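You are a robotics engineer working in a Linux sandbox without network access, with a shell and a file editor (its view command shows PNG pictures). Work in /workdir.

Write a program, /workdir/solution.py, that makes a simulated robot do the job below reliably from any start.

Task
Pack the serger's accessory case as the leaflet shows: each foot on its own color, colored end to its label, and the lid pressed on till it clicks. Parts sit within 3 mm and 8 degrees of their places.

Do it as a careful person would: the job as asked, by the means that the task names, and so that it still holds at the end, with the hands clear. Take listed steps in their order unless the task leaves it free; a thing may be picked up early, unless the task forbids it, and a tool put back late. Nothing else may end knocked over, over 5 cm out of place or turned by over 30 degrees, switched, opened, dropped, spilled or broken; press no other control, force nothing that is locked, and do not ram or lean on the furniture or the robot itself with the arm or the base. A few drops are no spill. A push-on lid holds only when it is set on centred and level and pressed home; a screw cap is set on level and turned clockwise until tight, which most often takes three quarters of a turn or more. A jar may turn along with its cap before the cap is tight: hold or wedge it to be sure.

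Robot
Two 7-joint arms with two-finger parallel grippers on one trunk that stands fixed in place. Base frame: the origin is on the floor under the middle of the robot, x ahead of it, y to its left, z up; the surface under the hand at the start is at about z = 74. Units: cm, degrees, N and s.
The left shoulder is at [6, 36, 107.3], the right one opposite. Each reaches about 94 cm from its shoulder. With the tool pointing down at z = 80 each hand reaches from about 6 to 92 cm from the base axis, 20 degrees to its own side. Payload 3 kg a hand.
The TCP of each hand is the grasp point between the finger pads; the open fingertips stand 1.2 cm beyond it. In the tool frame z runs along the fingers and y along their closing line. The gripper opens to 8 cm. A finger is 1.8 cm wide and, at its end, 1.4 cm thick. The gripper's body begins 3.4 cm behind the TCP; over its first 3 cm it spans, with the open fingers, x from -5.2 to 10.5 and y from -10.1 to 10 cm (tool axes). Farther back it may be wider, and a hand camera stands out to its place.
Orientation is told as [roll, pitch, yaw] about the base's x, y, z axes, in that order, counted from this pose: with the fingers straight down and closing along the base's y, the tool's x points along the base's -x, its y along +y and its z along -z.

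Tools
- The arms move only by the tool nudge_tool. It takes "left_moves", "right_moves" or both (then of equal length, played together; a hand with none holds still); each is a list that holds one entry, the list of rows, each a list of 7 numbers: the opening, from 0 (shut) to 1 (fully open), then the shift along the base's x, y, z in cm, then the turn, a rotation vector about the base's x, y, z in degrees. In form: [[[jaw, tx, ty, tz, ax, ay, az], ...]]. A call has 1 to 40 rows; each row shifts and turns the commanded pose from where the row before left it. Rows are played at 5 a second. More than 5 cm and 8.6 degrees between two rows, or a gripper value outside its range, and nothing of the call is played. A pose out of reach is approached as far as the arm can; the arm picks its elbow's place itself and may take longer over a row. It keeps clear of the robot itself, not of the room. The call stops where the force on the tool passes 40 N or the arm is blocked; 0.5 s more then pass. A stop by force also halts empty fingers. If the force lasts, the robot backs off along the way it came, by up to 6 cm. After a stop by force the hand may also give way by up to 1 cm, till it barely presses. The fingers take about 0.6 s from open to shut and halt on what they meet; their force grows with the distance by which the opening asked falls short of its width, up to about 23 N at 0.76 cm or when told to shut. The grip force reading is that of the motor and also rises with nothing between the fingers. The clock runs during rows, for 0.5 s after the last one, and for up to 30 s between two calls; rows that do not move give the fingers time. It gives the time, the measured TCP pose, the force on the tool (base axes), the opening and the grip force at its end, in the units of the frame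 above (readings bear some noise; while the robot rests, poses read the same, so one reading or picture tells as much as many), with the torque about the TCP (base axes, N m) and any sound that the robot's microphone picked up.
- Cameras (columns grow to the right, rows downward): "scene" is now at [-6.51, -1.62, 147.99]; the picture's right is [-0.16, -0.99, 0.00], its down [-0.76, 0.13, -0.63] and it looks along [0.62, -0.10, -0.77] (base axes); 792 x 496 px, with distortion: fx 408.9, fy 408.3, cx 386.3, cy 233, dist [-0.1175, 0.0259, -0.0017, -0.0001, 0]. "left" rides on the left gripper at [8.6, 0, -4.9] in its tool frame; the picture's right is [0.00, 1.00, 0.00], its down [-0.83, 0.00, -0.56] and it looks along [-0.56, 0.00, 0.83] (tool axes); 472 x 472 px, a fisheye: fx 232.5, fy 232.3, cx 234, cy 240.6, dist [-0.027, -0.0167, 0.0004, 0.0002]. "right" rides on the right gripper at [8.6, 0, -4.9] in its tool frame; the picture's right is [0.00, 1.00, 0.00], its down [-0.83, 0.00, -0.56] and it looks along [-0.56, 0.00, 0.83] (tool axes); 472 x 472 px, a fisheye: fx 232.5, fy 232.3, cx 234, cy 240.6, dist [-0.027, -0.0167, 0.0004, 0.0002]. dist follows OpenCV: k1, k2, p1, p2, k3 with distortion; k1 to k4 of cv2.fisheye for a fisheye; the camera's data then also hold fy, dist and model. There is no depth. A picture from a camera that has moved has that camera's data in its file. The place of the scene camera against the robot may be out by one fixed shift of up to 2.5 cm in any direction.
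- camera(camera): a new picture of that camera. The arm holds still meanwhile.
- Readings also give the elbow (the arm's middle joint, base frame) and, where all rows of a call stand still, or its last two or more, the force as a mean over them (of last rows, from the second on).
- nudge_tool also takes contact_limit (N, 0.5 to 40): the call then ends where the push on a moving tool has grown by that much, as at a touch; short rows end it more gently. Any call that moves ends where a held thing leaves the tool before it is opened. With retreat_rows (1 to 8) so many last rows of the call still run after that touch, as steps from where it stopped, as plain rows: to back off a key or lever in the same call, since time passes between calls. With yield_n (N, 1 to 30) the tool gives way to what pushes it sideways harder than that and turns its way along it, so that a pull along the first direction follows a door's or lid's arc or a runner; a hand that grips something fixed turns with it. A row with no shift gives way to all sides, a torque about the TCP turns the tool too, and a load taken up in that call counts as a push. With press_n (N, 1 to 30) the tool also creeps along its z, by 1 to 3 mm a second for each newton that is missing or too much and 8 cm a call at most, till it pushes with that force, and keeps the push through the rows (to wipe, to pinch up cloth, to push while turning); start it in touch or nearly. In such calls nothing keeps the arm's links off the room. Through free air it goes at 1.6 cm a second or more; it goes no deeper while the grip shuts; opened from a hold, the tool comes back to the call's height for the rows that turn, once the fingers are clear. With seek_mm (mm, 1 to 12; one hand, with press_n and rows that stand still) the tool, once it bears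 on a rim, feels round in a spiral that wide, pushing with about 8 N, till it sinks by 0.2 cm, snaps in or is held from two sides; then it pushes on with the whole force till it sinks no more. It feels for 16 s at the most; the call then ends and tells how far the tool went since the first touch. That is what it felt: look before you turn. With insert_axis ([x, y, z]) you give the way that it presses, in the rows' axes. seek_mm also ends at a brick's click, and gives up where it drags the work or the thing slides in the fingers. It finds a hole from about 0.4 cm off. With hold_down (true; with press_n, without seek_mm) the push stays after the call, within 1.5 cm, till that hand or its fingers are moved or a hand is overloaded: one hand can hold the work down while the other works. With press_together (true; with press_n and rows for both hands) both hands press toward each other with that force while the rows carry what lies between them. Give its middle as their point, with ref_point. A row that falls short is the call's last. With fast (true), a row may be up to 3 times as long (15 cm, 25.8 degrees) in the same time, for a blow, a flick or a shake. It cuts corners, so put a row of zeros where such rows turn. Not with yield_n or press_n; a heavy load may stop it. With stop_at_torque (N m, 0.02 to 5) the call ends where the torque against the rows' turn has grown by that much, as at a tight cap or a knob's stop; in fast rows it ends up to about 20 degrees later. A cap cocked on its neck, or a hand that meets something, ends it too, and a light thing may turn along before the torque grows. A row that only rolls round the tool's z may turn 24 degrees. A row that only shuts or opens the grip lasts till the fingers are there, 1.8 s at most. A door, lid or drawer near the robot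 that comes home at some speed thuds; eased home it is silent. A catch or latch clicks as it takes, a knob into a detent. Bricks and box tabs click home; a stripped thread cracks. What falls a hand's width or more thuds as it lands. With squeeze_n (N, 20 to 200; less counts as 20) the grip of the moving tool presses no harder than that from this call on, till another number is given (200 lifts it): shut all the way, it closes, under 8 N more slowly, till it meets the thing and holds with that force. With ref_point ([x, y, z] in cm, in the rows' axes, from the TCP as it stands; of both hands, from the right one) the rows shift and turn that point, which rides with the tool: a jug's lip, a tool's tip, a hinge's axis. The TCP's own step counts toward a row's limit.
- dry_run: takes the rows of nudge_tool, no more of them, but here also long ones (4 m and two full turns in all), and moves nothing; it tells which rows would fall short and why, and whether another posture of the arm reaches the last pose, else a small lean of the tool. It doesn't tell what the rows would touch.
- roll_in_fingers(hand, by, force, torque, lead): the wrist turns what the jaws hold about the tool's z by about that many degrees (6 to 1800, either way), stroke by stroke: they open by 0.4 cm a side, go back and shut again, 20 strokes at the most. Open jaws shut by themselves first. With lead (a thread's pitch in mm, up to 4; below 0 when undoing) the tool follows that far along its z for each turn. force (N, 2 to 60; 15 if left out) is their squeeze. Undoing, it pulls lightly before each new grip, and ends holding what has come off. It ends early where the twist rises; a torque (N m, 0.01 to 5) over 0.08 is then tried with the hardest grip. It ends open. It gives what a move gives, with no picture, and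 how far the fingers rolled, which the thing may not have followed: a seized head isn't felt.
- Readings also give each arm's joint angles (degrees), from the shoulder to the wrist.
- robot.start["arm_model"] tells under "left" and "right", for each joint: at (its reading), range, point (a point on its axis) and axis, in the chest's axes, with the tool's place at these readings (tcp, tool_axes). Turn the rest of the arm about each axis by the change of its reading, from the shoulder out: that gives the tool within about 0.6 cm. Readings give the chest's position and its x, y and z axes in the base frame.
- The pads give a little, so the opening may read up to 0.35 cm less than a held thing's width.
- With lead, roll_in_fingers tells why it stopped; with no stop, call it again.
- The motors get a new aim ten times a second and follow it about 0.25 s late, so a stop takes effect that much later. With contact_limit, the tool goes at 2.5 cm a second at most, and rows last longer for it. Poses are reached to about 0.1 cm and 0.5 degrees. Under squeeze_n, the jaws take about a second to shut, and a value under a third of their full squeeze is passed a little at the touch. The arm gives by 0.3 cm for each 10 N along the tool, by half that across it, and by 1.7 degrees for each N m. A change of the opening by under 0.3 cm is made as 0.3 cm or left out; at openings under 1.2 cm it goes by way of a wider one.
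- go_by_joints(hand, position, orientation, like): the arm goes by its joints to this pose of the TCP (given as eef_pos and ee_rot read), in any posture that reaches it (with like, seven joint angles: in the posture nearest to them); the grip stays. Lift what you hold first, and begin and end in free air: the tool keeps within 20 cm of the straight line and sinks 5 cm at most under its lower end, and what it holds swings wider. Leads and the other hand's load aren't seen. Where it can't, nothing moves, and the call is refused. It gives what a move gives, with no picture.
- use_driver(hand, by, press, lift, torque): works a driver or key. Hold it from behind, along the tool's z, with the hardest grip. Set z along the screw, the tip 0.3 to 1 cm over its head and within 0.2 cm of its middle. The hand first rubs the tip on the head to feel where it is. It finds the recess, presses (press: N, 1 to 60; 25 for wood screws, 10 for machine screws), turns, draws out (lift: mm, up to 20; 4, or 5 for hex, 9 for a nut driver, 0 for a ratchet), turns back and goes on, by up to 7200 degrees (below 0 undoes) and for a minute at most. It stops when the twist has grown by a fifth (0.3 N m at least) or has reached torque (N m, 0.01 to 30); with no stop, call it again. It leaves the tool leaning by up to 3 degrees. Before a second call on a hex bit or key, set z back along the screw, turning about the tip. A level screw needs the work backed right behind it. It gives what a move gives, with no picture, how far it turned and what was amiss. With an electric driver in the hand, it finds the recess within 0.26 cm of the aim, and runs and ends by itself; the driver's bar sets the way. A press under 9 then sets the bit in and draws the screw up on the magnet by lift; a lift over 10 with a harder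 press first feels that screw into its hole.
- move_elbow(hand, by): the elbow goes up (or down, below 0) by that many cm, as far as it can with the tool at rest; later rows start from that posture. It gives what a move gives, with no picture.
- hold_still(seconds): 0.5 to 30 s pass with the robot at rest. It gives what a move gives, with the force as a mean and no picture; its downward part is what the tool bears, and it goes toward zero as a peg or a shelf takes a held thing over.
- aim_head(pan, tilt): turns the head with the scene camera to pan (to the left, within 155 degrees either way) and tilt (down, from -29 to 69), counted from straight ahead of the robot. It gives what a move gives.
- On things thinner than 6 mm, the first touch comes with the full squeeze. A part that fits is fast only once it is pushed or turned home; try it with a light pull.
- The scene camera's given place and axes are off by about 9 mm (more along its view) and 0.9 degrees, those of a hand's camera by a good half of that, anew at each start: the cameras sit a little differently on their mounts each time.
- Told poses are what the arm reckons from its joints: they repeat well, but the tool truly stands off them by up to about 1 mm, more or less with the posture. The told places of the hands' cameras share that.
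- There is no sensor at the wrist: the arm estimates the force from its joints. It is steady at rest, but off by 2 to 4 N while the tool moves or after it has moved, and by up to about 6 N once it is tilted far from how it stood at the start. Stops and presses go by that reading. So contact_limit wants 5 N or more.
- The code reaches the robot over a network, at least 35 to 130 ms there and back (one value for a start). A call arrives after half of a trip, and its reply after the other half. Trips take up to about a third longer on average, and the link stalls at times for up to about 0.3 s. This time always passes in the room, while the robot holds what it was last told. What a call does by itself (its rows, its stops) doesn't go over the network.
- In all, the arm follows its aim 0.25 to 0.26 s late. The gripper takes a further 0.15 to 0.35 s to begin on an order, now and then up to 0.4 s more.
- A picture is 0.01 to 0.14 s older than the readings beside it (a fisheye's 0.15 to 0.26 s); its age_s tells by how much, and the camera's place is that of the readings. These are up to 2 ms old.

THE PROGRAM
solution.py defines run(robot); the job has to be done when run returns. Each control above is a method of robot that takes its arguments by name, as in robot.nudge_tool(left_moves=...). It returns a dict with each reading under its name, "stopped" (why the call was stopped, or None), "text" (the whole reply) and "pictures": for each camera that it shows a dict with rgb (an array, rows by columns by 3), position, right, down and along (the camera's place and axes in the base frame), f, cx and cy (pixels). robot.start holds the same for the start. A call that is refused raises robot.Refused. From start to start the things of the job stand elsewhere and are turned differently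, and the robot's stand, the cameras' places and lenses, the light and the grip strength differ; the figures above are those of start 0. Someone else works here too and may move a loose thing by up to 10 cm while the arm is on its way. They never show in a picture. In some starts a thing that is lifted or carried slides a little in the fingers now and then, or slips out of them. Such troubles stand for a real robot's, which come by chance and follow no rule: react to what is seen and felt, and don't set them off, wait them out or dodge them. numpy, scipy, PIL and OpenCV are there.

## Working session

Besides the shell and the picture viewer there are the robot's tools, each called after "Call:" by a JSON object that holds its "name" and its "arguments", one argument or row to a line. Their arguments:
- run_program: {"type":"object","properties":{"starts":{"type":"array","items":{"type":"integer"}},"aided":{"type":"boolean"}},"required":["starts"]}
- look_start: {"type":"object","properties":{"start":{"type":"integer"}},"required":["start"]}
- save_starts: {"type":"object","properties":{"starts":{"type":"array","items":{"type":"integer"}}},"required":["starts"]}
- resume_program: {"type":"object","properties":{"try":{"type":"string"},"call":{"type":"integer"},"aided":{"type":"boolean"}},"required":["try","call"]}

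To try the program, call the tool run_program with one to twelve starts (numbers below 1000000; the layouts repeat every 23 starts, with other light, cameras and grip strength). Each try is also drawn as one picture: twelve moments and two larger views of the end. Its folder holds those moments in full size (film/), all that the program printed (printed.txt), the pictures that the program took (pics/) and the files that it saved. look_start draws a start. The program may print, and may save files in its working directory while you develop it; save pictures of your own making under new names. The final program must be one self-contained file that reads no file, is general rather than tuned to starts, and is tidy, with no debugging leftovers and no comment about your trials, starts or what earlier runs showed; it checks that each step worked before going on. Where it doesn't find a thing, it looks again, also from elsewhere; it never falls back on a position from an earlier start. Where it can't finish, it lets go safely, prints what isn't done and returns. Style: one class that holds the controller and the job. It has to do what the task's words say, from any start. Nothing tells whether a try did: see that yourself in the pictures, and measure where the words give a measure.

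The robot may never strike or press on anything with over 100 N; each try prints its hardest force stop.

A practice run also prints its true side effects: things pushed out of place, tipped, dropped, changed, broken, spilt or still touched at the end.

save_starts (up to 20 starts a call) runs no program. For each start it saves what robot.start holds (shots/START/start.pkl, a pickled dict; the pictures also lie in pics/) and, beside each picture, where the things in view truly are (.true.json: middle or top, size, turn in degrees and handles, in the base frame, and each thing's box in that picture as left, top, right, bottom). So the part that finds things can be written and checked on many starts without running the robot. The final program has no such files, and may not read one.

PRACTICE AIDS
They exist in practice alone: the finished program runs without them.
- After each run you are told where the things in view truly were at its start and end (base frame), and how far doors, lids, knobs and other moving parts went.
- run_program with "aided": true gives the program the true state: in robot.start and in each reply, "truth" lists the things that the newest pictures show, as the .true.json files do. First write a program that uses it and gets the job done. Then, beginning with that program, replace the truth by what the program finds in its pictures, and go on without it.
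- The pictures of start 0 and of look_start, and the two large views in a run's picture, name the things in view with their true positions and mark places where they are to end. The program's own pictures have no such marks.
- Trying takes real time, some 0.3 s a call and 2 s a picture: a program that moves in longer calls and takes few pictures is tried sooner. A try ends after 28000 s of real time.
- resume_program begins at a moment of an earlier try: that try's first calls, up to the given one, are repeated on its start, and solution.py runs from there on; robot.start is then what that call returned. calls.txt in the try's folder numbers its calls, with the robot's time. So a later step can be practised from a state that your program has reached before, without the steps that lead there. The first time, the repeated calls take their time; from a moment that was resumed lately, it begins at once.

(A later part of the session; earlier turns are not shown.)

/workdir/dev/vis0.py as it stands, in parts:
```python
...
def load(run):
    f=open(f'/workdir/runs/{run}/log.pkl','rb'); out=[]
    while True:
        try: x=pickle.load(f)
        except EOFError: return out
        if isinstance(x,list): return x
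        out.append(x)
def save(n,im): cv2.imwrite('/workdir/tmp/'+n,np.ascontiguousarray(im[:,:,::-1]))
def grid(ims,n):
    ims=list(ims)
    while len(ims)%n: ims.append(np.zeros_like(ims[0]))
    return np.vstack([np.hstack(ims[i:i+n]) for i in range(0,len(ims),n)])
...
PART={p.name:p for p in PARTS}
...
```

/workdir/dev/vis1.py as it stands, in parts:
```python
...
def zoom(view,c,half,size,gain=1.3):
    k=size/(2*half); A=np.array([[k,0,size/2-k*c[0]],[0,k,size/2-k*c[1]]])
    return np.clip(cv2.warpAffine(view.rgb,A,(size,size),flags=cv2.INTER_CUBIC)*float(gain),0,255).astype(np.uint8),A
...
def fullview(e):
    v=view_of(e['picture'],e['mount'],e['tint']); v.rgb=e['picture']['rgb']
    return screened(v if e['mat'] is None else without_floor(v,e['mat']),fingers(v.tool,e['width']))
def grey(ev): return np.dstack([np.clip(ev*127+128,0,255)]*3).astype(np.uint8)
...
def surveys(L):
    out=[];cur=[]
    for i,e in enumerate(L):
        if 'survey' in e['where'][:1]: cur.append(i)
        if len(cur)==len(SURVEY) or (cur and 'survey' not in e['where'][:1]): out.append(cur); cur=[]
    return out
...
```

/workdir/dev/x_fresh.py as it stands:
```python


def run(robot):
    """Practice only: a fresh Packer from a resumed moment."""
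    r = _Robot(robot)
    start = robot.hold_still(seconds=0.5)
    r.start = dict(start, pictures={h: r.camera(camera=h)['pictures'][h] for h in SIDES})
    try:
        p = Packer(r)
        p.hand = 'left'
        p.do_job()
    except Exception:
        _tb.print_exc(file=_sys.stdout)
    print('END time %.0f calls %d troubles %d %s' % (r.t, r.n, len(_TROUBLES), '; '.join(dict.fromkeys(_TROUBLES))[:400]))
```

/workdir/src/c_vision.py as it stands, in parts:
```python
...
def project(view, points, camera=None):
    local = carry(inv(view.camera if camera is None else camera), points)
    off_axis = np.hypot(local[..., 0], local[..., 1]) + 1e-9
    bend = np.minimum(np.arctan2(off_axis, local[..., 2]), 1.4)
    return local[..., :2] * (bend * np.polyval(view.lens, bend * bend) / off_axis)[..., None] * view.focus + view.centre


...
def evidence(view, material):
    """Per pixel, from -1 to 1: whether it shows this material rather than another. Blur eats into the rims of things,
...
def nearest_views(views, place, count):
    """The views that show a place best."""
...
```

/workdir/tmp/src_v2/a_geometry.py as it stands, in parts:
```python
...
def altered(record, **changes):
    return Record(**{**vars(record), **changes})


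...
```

```bash
cd /workdir; n=$(grep -n " rake" runs/059_start1030/trace.txt | head -1 | cut -d: -f1); sed -n "$((n-32)),\$p" runs/059_start1030/trace.txt | grep -v joints | cut -c1-190
```

```text
 525  1597s l check_seat needle inserter True err [-0.12 -0.14  0.  ] dyaw 0.2 tilt 0.0/0 distinct True off  (0.2s)
-- looper brush failures 0
 528  1607s r choose_plan RELOC ax1 skew 7 pitch -7 roll 7 open 2.2/1.2 str 67.2 tw -34 -> [46. -8.] pitch -7 tw -120 (4.2s)
 532  1615s r sight looper brush at [ 76.9 -15.3  74.9] err [-0.06 -0.03 -0.08] dyaw -0.1 tilt 0.0/0 (1.0s)
 533  1615s r choose_plan RELOC ax1 skew 7 pitch -7 roll 7 open 2.4/1.2 str 66.7 tw -34 -> [46. -8.] pitch -7 tw -120 (3.5s)
 535  1624s r sight looper brush at [ 76.9 -15.3  74.9] err [-0.06 -0.03 -0.08] dyaw -0.1 tilt 0.0/0 (1.3s)
 536  1624s r choose_plan RELOC ax1 skew 7 pitch -7 roll 7 open 2.4/1.2 str 66.7 tw -34 -> [46. -8.] pitch -7 tw -120 (3.2s)
      shut 1.13
 540  1635s r pick width 1.13/1.18 (0.0s)
-- looper brush failures 0
 548  1653s l choose_plan direct ax1 skew 0 pitch -0 roll 0 open 3.6/1.2 str 51.4 tw -68 -> [71. 12.] pitch -0 tw -24 (0.2s)
 552  1662s l sight looper brush at [45.9 -7.9 74. ] err [-0.1  -0.07 -0.08] dyaw 0.2 tilt 0.0/0 (0.9s)
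 553  1662s l choose_plan direct ax1 skew 0 pitch -0 roll 0 open 3.6/1.2 str 51.3 tw -68 -> [71. 12.] pitch -0 tw -24 (0.1s)
 555  1668s l sight looper brush at [45.9 -7.9 74. ] err [-0.1  -0.07 -0.08] dyaw 0.2 tilt 0.0/0 (1.2s)
 556  1668s l choose_plan direct ax1 skew 0 pitch -0 roll 0 open 3.6/1.2 str 51.3 tw -68 -> [71. 12.] pitch -0 tw -24 (0.1s)
      shut 1.13
 560  1676s l pick width 1.13/1.18 (0.0s)
 562  1680s l measure_load held change [ 0.01  0.    0.    0.    0.01 -0.01] err [-0.12 -0.01 -0.05] dyaw 0.1 tilt 0.1/0; goal [ 0.12  0.04 -0.03 -0.02]; case err [-0.13 -0.04  0.  ] dyaw 0.
 564  1685s l press to 0.20: z 0.17 F -1.3 (0.0s)
 565  1686s l press to -0.35: z 0.02 F 5.6 (0.0s)
 566  1688s l press to -0.03: z 0.02 F 1.6 (0.0s)
 572  1696s l check_seat looper brush True err [-0.13 -0.02 -0.07] dyaw 0.1 tilt 0.0/0 distinct True off  (0.2s)
 575  1704s r choose_plan RELOC ax1 skew 0 pitch 0 roll -0 open 3.9/1.5 str 52.7 tw -23 -> [ 70. -16.] pitch 0 tw 62 (0.8s)
 579  1712s r sight lid at [ 65.3 -21.9  74.9] err [-0.09  0.   -0.02] dyaw 0.1 tilt 0.0/0 (1.4s)
 580  1712s r choose_plan RELOC ax1 skew 0 pitch 0 roll -0 open 3.9/1.5 str 52.5 tw -23 -> [ 70. -16.] pitch 0 tw 62 (0.8s)
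 582  1718s r sight lid at [ 65.3 -21.9  74.9] err [-0.08  0.   -0.02] dyaw 0.1 tilt 0.0/0 (1.9s)
 583  1718s r choose_plan RELOC ax1 skew 0 pitch 0 roll -0 open 3.9/1.5 str 52.5 tw -23 -> [ 70. -16.] pitch 0 tw 62 (0.8s)
      shut 1.6
 587  1728s r pick width 1.60/1.50 (0.0s)
 591  1735s r rake  (7.4s)
 594  1741s l choose_plan direct ax1 skew 0 pitch 45 roll 0 open 3.9/1.5 str 65.7 tw -88 -> [89. 27.] pitch 33 tw -129 (0.0s)
      MOVED accessory case lid [65.3, -21.8, 77.7] -> [70.0, -16.1, 77.7] 81.0 0.0 0
 598  1751s l sight lid at [ 70.  -16.   74.9] err [-0.03 -0.14 -0.02] dyaw 0.3 tilt 0.0/0 (1.3s)
 599  1751s l choose_plan direct ax1 skew 0 pitch 45 roll 0 open 3.9/1.5 str 65.7 tw -88 -> [89. 27.] pitch 33 tw -129 (0.0s)
 601  1756s l sight lid at [ 70.  -16.   74.9] err [-0.03 -0.14 -0.02] dyaw 0.3 tilt 0.0/0 (2.0s)
 602  1756s l choose_plan direct ax1 skew 0 pitch 45 roll 0 open 3.9/1.5 str 65.7 tw -88 -> [89. 27.] pitch 33 tw -129 (0.0s)
      shut 1.6
 606  1765s l pick width 1.60/1.50 (0.0s)
 614  1784s l rake  (5.5s)
      MOVED blind hem foot [97.8, 26.4, 74.7] -> [89.6, 26.1, 74.7] -68.0 -29.0 0
      MOVED accessory case lid [70.0, -16.1, 77.7] -> [70.2, 27.8, 77.7] 0.0 0.0 0
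 618  1790s l check_seat piping foot True err [-0.    0.05  0.01] dyaw 0.1 tilt 0.0/0 distinct True off  (0.2s)
 618  1790s l check_seat elastic foot True err [-0.01  0.15 -0.01] dyaw 0.1 tilt 0.0/0 distinct True off  (0.2s)
 618  1790s l check_seat oil bottle True err [-0.17  0.01  0.05] dyaw 0.1 tilt 0.0/0 distinct True off  (0.2s)
 618  1790s l check_seat looper brush True err [-0.19  0.01 -0.07] dyaw 0.1 tilt 0.0/0 distinct True off  (0.2s)
 622  1798s l check_seat cording foot True err [-0.14  0.13 -0.03] dyaw 0.2 tilt 0.0/0 distinct True off  (0.2s)
 622  1798s l check_seat ruffle foot True err [-0.15  0.13 -0.03] dyaw 0.2 tilt 0.0/0 distinct True off  (0.2s)
 622  1798s l check_seat beading foot True err [-0.16  0.13  0.01] dyaw 0.2 tilt 0.0/0 distinct True off  (0.2s)
 622  1798s l check_seat thimble True err [-0.02  0.11  0.  ] dyaw 0.0 tilt 0.0/0 distinct True off  (0.2s)
 622  1798s l check_seat needle case True err [-0.23 -0.14  0.03] dyaw 0.2 tilt 0.0/0 distinct True off  (0.1s)
 622  1798s l check_seat needle inserter True err [-0.13 -0.13  0.  ] dyaw 0.2 tilt 0.0/0 distinct True off  (0.2s)
-- blind hem foot failures 0
 623  1798s l choose_plan RELOC ax1 skew 22 pitch 25 roll 0 open 4.1/1.8 str 70.0 tw -128 -> [49. -4.] pitch 25 tw -66 (1.4s)
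 627  1816s l sight blind hem foot at [89.5 26.2 74. ] err [0.04 0.1  0.05] dyaw 0.7 tilt 0.0/0 (1.6s)
 628  1816s l choose_plan RELOC ax0 skew 3 pitch 21 roll -0 open 6.9/4.4 str 70.4 tw -156 -> [49. -8.] pitch 21 tw 103 (1.1s)
 631  1830s l sight blind hem foot at [89.5 26.2 74. ] err [0.04 0.1  0.05] dyaw 0.6 tilt 0.0/0 (2.1s)
 632  1830s l choose_plan RELOC ax0 skew 3 pitch 21 roll -0 open 6.9/4.4 str 70.4 tw -156 -> [49. -8.] pitch 21 tw 103 (0.9s)
      shut 4.31
 636  1841s l pick width 4.31/4.36 (0.0s)
-- blind hem foot failures 0
 642  1853s l choose_plan direct ax1 skew 0 pitch -0 roll 0 open 4.2/1.8 str 53.7 tw 19 -> [63. 16.] pitch 0 tw 65 (0.2s)
 646  1861s l sight blind hem foot at [48.9 -8.  74. ] err [0.01 0.04 0.05] dyaw 0.5 tilt 0.0/0 (1.6s)
 647  1861s l choose_plan direct ax1 skew 0 pitch -0 roll 0 open 4.2/1.8 str 53.8 tw 18 -> [63. 16.] pitch -0 tw 65 (0.2s)
 649  1867s l sight blind hem foot at [48.9 -8.  74. ] err [0.01 0.04 0.05] dyaw 0.5 tilt 0.0/0 (2.0s)
 650  1867s l choose_plan direct ax1 skew 0 pitch -0 roll 0 open 4.2/1.8 str 53.8 tw 18 -> [63. 16.] pitch -0 tw 65 (0.2s)
      shut 1.74
 654  1877s l pick width 1.74/1.78 (0.0s)
 656  1881s l measure_load held change [ 0. -0.  0. -0.  0.  0.] err [0.09 0.15 0.05] dyaw 0.1 tilt 0.3/0; goal [-0.01 -0.08 -0.    0.03]; case err [-0.08 -0.03  0.  ] dyaw 0.1 tilt 0.0/0 (0
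 658  1885s l press to 0.20: z 0.25 F -2.9 (0.0s)
 659  1887s l press to -0.35: z 0.02 F 7.6 (0.0s)
 660  1889s l press to -0.03: z 0.02 F 0.7 (0.0s)
 666  1896s l check_seat blind hem foot True err [0.09 0.16 0.05] dyaw 0.1 tilt 0.0/0 distinct True off  (0.2s)
 670  1903s l check_seat piping foot True err [-0.06 -0.01  0.01] dyaw 0.2 tilt 0.0/0 distinct True off  (0.2s)
 670  1903s l check_seat elastic foot True err [-0.07  0.09 -0.01] dyaw 0.2 tilt 0.0/0 distinct True off  (0.2s)
 670  1903s l check_seat blind hem foot True err [0.02 0.09 0.05] dyaw 0.2 tilt 0.0/0 distinct True off  (0.2s)
 670  1903s l check_seat oil bottle True err [-0.12 -0.06  0.05] dyaw 0.2 tilt 0.0/0 distinct True off  (0.2s)
 670  1903s l check_seat looper brush True err [-0.14 -0.05 -0.07] dyaw 0.2 tilt 0.0/0 distinct True off  (0.2s)
 674  1911s l check_seat cording foot True err [-0.11  0.14 -0.03] dyaw 0.1 tilt 0.0/0 distinct True off  (0.2s)
 674  1911s l check_seat ruffle foot True err [-0.12  0.14 -0.03] dyaw 0.1 tilt 0.0/0 distinct True off  (0.2s)
 674  1911s l check_seat beading foot True err [-0.13  0.14  0.01] dyaw 0.1 tilt 0.0/0 distinct True off  (0.2s)
 674  1911s l check_seat thimble True err [0.01 0.12 0.  ] dyaw 0.0 tilt 0.0/0 distinct True off  (0.1s)
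 674  1911s l check_seat needle case True err [-0.24 -0.11  0.03] dyaw 0.1 tilt 0.0/0 distinct True off  (0.1s)
 674  1911s l check_seat needle inserter True err [-0.14 -0.1   0.  ] dyaw 0.1 tilt 0.0/0 distinct True off  (0.2s)
-- lid failures 0
 675  1911s l choose_plan direct ax1 skew 0 pitch -0 roll 0 open 3.9/1.5 str 56.2 tw 52 -> [66.  6.] pitch 0 tw -18 (0.1s)
 679  1921s l sight lid at [70.1 27.9 74.9] err [-0.12  0.1  -0.02] dyaw 0.0 tilt 0.0/0 (1.2s)
 680  1921s l choose_plan direct ax1 skew 0 pitch -0 roll 0 open 3.9/1.5 str 56.1 tw 52 -> [66.  6.] pitch -0 tw -18 (0.1s)
 682  1926s l sight lid at [70.1 27.9 74.9] err [-0.12  0.09 -0.02] dyaw -0.1 tilt 0.0/0 (1.9s)
 683  1926s l choose_plan direct ax1 skew 0 pitch -0 roll 0 open 3.9/1.5 str 56.1 tw 52 -> [66.  6.] pitch -0 tw -18 (0.1s)
      shut 1.6
 687  1935s l pick width 1.60/1.50 (0.0s)
 689  1939s l measure_load held change [-0.   -0.01  0.    0.   -0.   -0.  ] err [-0.24  0.02  0.95] dyaw -0.0 tilt 0.3/0; goal [-0.05 -0.09  0.03  0.11]; case err [-0.14 -0.04  0.  ] dyaw 0
 691  1943s l press to 0.32: z 1.15 F 13.8 (0.0s)
 694  1947s l press to 0.32: z 1.16 F 12.2 (0.0s)
 697  1951s l press to 0.32: z 1.16 F 12.6 (0.0s)
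 700  1955s l press to 0.32: z 1.15 F 13.3 (0.0s)
 703  1958s l press to 0.32: z 1.15 F 14.2 (0.0s)
 706  1962s l press to 0.32: z 1.11 F 15.4 (0.0s)
 709  1966s l press to 0.32: z 1.14 F 14.8 (0.0s)
 712  1970s l press to 0.32: z 1.14 F 16.1 (0.0s)
 715  1974s l press to 0.32: z 1.14 F 14.9 (0.0s)
 718  1977s l press to 0.32: z 1.12 F 14.5 (0.0s)
 721  1981s l press to 0.32: z 1.13 F 15.9 (0.0s)
 724  1985s l press to 0.32: z 1.14 F 13.2 (0.0s)
 727  1989s l press to 0.32: z 1.13 F 13.6 (0.0s)
 728  1990s l TROUBLE in lower_into_seat: it does not go into its place
 731  1996s l glide stopped [0.05 0.06 0.91] from goal F -2.5 (0.0s)
 735  2000s l find_case_again  (6.9s)
 739  2012s l check_seat piping foot True err [0.04 0.03 0.01] dyaw 0.2 tilt 0.0/0 distinct True off  (0.2s)
 739  2012s l check_seat elastic foot True err [-0.07  0.13 -0.01] dyaw 0.2 tilt 0.0/0 distinct True off  (0.2s)
 739  2012s l check_seat blind hem foot True err [0.02 0.13 0.05] dyaw 0.2 tilt 0.0/0 distinct True off  (0.2s)
 739  2012s l check_seat oil bottle True err [-0.06 -0.05  0.05] dyaw 0.2 tilt 0.0/0 distinct True off  (0.2s)
 739  2012s l check_seat looper brush True err [-0.08 -0.05 -0.07] dyaw 0.2 tilt 0.0/0 distinct True off  (0.2s)
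 743  2020s l check_seat cording foot True err [-0.13  0.21 -0.03] dyaw 0.1 tilt 0.0/0 distinct True off  (0.2s)
 743  2020s l check_seat ruffle foot True err [-0.13  0.11 -0.03] dyaw 0.1 tilt 0.0/0 distinct True off  (0.2s)
 743  2020s l check_seat beading foot True err [-0.14  0.11  0.01] dyaw 0.1 tilt 0.0/0 distinct True off  (0.2s)
 743  2020s l check_seat thimble True err [-0.01  0.19  0.  ] dyaw 0.0 tilt 0.0/0 distinct True off  (0.1s)
 743  2020s l check_seat needle case True err [-0.21 -0.12  0.03] dyaw 0.1 tilt 0.0/0 distinct True off  (0.1s)
 743  2020s l check_seat needle inserter True err [-0.1  -0.11  0.  ] dyaw 0.1 tilt 0.0/0 distinct True off  (0.2s)
-- lid failures 1
 744  2020s l choose_plan direct ax1 skew 0 pitch -0 roll 0 open 3.9/1.5 str 48.2 tw 0 -> [66.  6.] pitch -0 tw -18 (0.1s)
 748  2030s l sight lid at [46.1 -4.  74. ] err [-0.21 -0.01 -0.01] dyaw 0.8 tilt 0.0/0 (1.3s)
 749  2030s l choose_plan direct ax1 skew 0 pitch -0 roll 0 open 3.9/1.5 str 48.4 tw 1 -> [66.  6.] pitch 0 tw -18 (0.1s)
 751  2035s l sight lid at [46.1 -4.  74. ] err [ 0.21  0.01 -0.01] dyaw 0.7 tilt 0.0/0 (1.9s)
 752  2035s l choose_plan direct ax1 skew 0 pitch -0 roll 0 open 3.9/1.5 str 48.4 tw 1 -> [66.  6.] pitch 0 tw -18 (0.1s)
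      shut 1.6
      ! 756 stopped in row 2 (left hand): the held thing left the tool; the commanded pose is now None []
 756  2043s l TROUBLE in glide: it slipped from the fingers
 758  2047s l find_case_again  (6.3s)
 782  2089s r note lid w 21.5 at [45.9 -4.1 74. ] err [-0.05 -0.12 -0.01] dyaw -1.1 tilt 0.0/0 (0.0s)
 782  2089s r survey mat [71.24  5.98 73.98] leaflet [99.05 -2.94 73.87] true [98.8, -3.1, 87.3] (12.5s)
 788  2113s l check_seat piping foot True err [0.05 0.06 0.01] dyaw 0.1 tilt 0.0/0 distinct True off  (0.2s)
 788  2113s l check_seat elastic foot True err [-0.06  0.16 -0.01] dyaw 0.1 tilt 0.0/0 distinct True off  (0.2s)
 788  2113s l check_seat blind hem foot True err [0.03 0.16 0.05] dyaw 0.1 tilt 0.0/0 distinct True off  (0.2s)
 788  2113s l check_seat oil bottle True err [-0.08 -0.04  0.05] dyaw 0.1 tilt 0.0/0 distinct True off  (0.2s)
 788  2113s l check_seat looper brush True err [-0.09 -0.04 -0.07] dyaw 0.1 tilt 0.0/0 distinct True off  (0.2s)
 792  2122s l check_seat cording foot True err [-0.14  0.2  -0.03] dyaw 0.2 tilt 0.0/0 distinct True off  (0.2s)
 792  2122s l check_seat ruffle foot True err [-0.16  0.1  -0.03] dyaw 0.2 tilt 0.0/0 distinct True off  (0.2s)
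 792  2122s l check_seat beading foot True err [-0.17  0.1   0.01] dyaw 0.2 tilt 0.0/0 distinct True off  (0.2s)
 792  2122s l check_seat thimble True err [-0.02  0.19  0.  ] dyaw 0.0 tilt 0.0/0 distinct True off  (0.1s)
 792  2122s l check_seat needle case True err [-0.21 -0.15  0.03] dyaw 0.2 tilt 0.0/0 distinct True off  (0.1s)
 792  2122s l check_seat needle inserter True err [-0.12 -0.13  0.  ] dyaw 0.2 tilt 0.0/0 distinct True off  (0.2s)
-- lid failures 2
 796  2130s l note lid w 30.7 at [45.7 -3.8 74. ] err [-0.16 -0.14 -0.02] dyaw 0.3 tilt 0.0/0 (0.0s)
 796  2130s l hunt  (8.4s)
 800  2144s l check_seat piping foot True err [0.06 0.08 0.01] dyaw 0.2 tilt 0.0/0 distinct True off  (0.2s)
 800  2144s l check_seat elastic foot True err [-0.06  0.18 -0.01] dyaw 0.2 tilt 0.0/0 distinct True off  (0.2s)
 800  2144s l check_seat blind hem foot True err [0.03 0.18 0.05] dyaw 0.2 tilt 0.0/0 distinct True off  (0.2s)
 800  2144s l check_seat oil bottle True err [-0.11 -0.04  0.05] dyaw 0.2 tilt 0.0/0 distinct True off  (0.2s)
 800  2144s l check_seat looper brush True err [-0.13 -0.04 -0.07] dyaw 0.2 tilt 0.0/0 distinct True off  (0.2s)
 804  2153s l check_seat cording foot True err [-0.1   0.19 -0.03] dyaw 0.2 tilt 0.0/0 distinct True off  (0.2s)
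 804  2153s l check_seat ruffle foot True err [-0.11  0.09 -0.03] dyaw 0.2 tilt 0.0/0 distinct True off  (0.2s)
 804  2153s l check_seat beading foot True err [-0.12  0.09  0.01] dyaw 0.2 tilt 0.0/0 distinct True off  (0.2s)
 804  2153s l check_seat thimble True err [0.02 0.17 0.  ] dyaw 0.0 tilt 0.0/0 distinct True off  (0.2s)
 804  2153s l check_seat needle case True err [-0.19 -0.1   0.03] dyaw 0.2 tilt 0.0/0 distinct True off  (0.1s)
 804  2153s l check_seat needle inserter True err [-0.09 -0.09  0.  ] dyaw 0.2 tilt 0.0/0 distinct True off  (0.2s)
-- lid failures 2
 805  2153s l choose_plan direct ax1 skew 0 pitch 10 roll 0 open 3.9/1.5 str 50.5 tw 3 -> [66.  6.] pitch 10 tw -16 (0.1s)
 809  2162s l sight lid at [45.8 -3.9 74. ] err [ 0.13  0.03 -0.01] dyaw 0.3 tilt 0.0/0 (1.3s)
 810  2162s l choose_plan direct ax1 skew 0 pitch -0 roll 0 open 3.9/1.5 str 48.1 tw 0 -> [66.  6.] pitch -0 tw -18 (0.1s)
 812  2167s l sight lid at [45.8 -3.9 74. ] err [ 0.13  0.03 -0.01] dyaw 0.3 tilt 0.0/0 (1.9s)
 813  2167s l choose_plan direct ax1 skew 0 pitch -0 roll 0 open 3.9/1.5 str 48.1 tw 0 -> [66.  6.] pitch -0 tw -18 (0.1s)
      shut 1.6
 817  2176s l pick width 1.60/1.50 (0.0s)
 819  2178s l measure_load held change [-0.   -0.01  0.    0.   -0.   -0.01] err [-0.11  0.06  0.04] dyaw 0.2 tilt 0.4/0; goal [-0.01 -0.05  0.05 -0.06]; case err [-0.07 -0.07  0.  ] dyaw 0.
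 821  2183s l press to 0.32: z 0.32 F -4.0 (0.0s)
 822  2185s l press to -0.35: z 0.17 F 7.0 (0.0s)
 823  2186s l press to -0.55: z 0.16 F 10.9 (0.0s)
 824  2188s l press to -0.75: z 0.15 F 14.8 (0.0s)
 825  2190s l press to -0.95: z 0.12 F 18.0 (0.0s)
      ! 826  snap []
 826  2192s l press to -1.15: z 0.03 F 21.0 (0.0s)
 827  2194s l press to -0.02: z 0.04 F -1.1 (0.0s)
```

```bash
cd /workdir; cat > tmp/v17.py <<'EOF'
exec(open('/workdir/dev/vis1.py').read())
L=load('058_start2117'); S=surveys(L); P=np.array([82.6,8.2,74.9]); th=PART['piping foot']; ims=[]
V=[fullview(L[i]) for i in S[0]]
near=nearest_views(V,P,3)+[fullview(e) for e in L if e['call'] in (184,185,190,192,195)][:3]
for v in near:
    im,A=zoom(v,project(v,P[None])[0],45,220,1); ims.append(im)
for v in near:
    w=altered(v,rgb=grey(evidence(v,'yellow'))); ims.append(zoom(w,project(v,P[None])[0],45,220,1)[0])
for v in near:
    w=altered(v,rgb=grey(evidence(v,'steel')/.5)); ims.append(zoom(w,project(v,P[None])[0],45,220,1)[0])
save('ov.png',grid(ims,len(near)))
EOF
OMP_NUM_THREADS=1 python3 tmp/v17.py
```

```text
(no output)
```

View /workdir/tmp/ov.png

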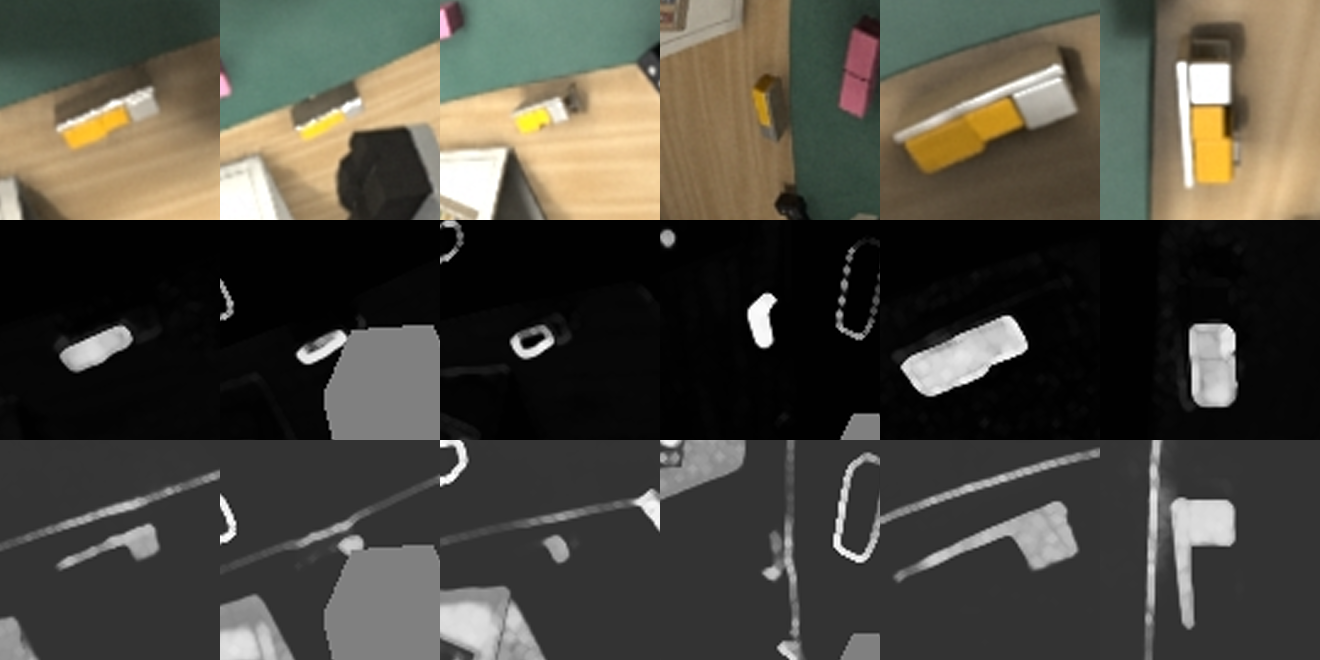

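```bash
cd /workdir && wc -l src/*.py && ls dev tmp | head -120
```

```text
  172 src/a_geometry.py
  104 src/b_models.py
  414 src/c_vision.py
  375 src/d_planning.py
  622 src/e_packer.py
 1687 total
dev:
ba.py
bench.py
bench2.py
bench3.py
build.py
cal.py
cam.py
colours.py
core0.py
dims.py
explore_head.py
final_pos.py
ins.py
labels.py
leaf_scene.py
mkexp.py
pix.py
seatfits.py
seats.py
seatset.py
shades.py
slips.py
stats.py
sub.py
t_plan.py
t_scene.py
t_search.py
tail.py
unused.py
v1.py
v2.py
v3.py
v4.py
v5.py
vis0.py
vis1.py
worths.py
x_chaos.py
x_crutch.py
x_fresh.py
x_hop.py
x_seek.py
x_servo.py
x_wig.py

tmp:
_state.py
a.png
a0.png
a1.png
b.png
bench_a.txt
body1.py
body2.py
br1.py
c.png
c30.py
c30b.py
c33.py
c33a.py
c33b.py
ca1.py
calib.pkl
cams.npy
cams.py
case1.pkl
case1.py
case2.py
case3.py
colours.pkl
cs.py
d1.py
d2.py
deltas.pkl
dots.py
e.py
e050.txt
e1.py
e2.py
e3.py
e4.py
ed1.py
ed2.py
ed3.py
ed4.py
edit1.py
edit2.py
edit3.py
edit4.py
edit5.py
edit6.py
edit7.py
ev.png
ev.py
ev2.py
ev3.py
far.py
far1.py
final_v1.py
final_v2.py
i1.png
i1.py
i2.png
i2.py
i3.png
i3.py
j1.py
l1.py
l18.py
l2.py
labels_011_start0.pkl
labels_011_start2.pkl
labels_017_start1.pkl
labels_017_start10.pkl
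labels_017_start11.pkl
labels_017_start13.pkl
labels_017_start22.pkl
labels_017_start4.pkl
labels_017_start7.pkl
```

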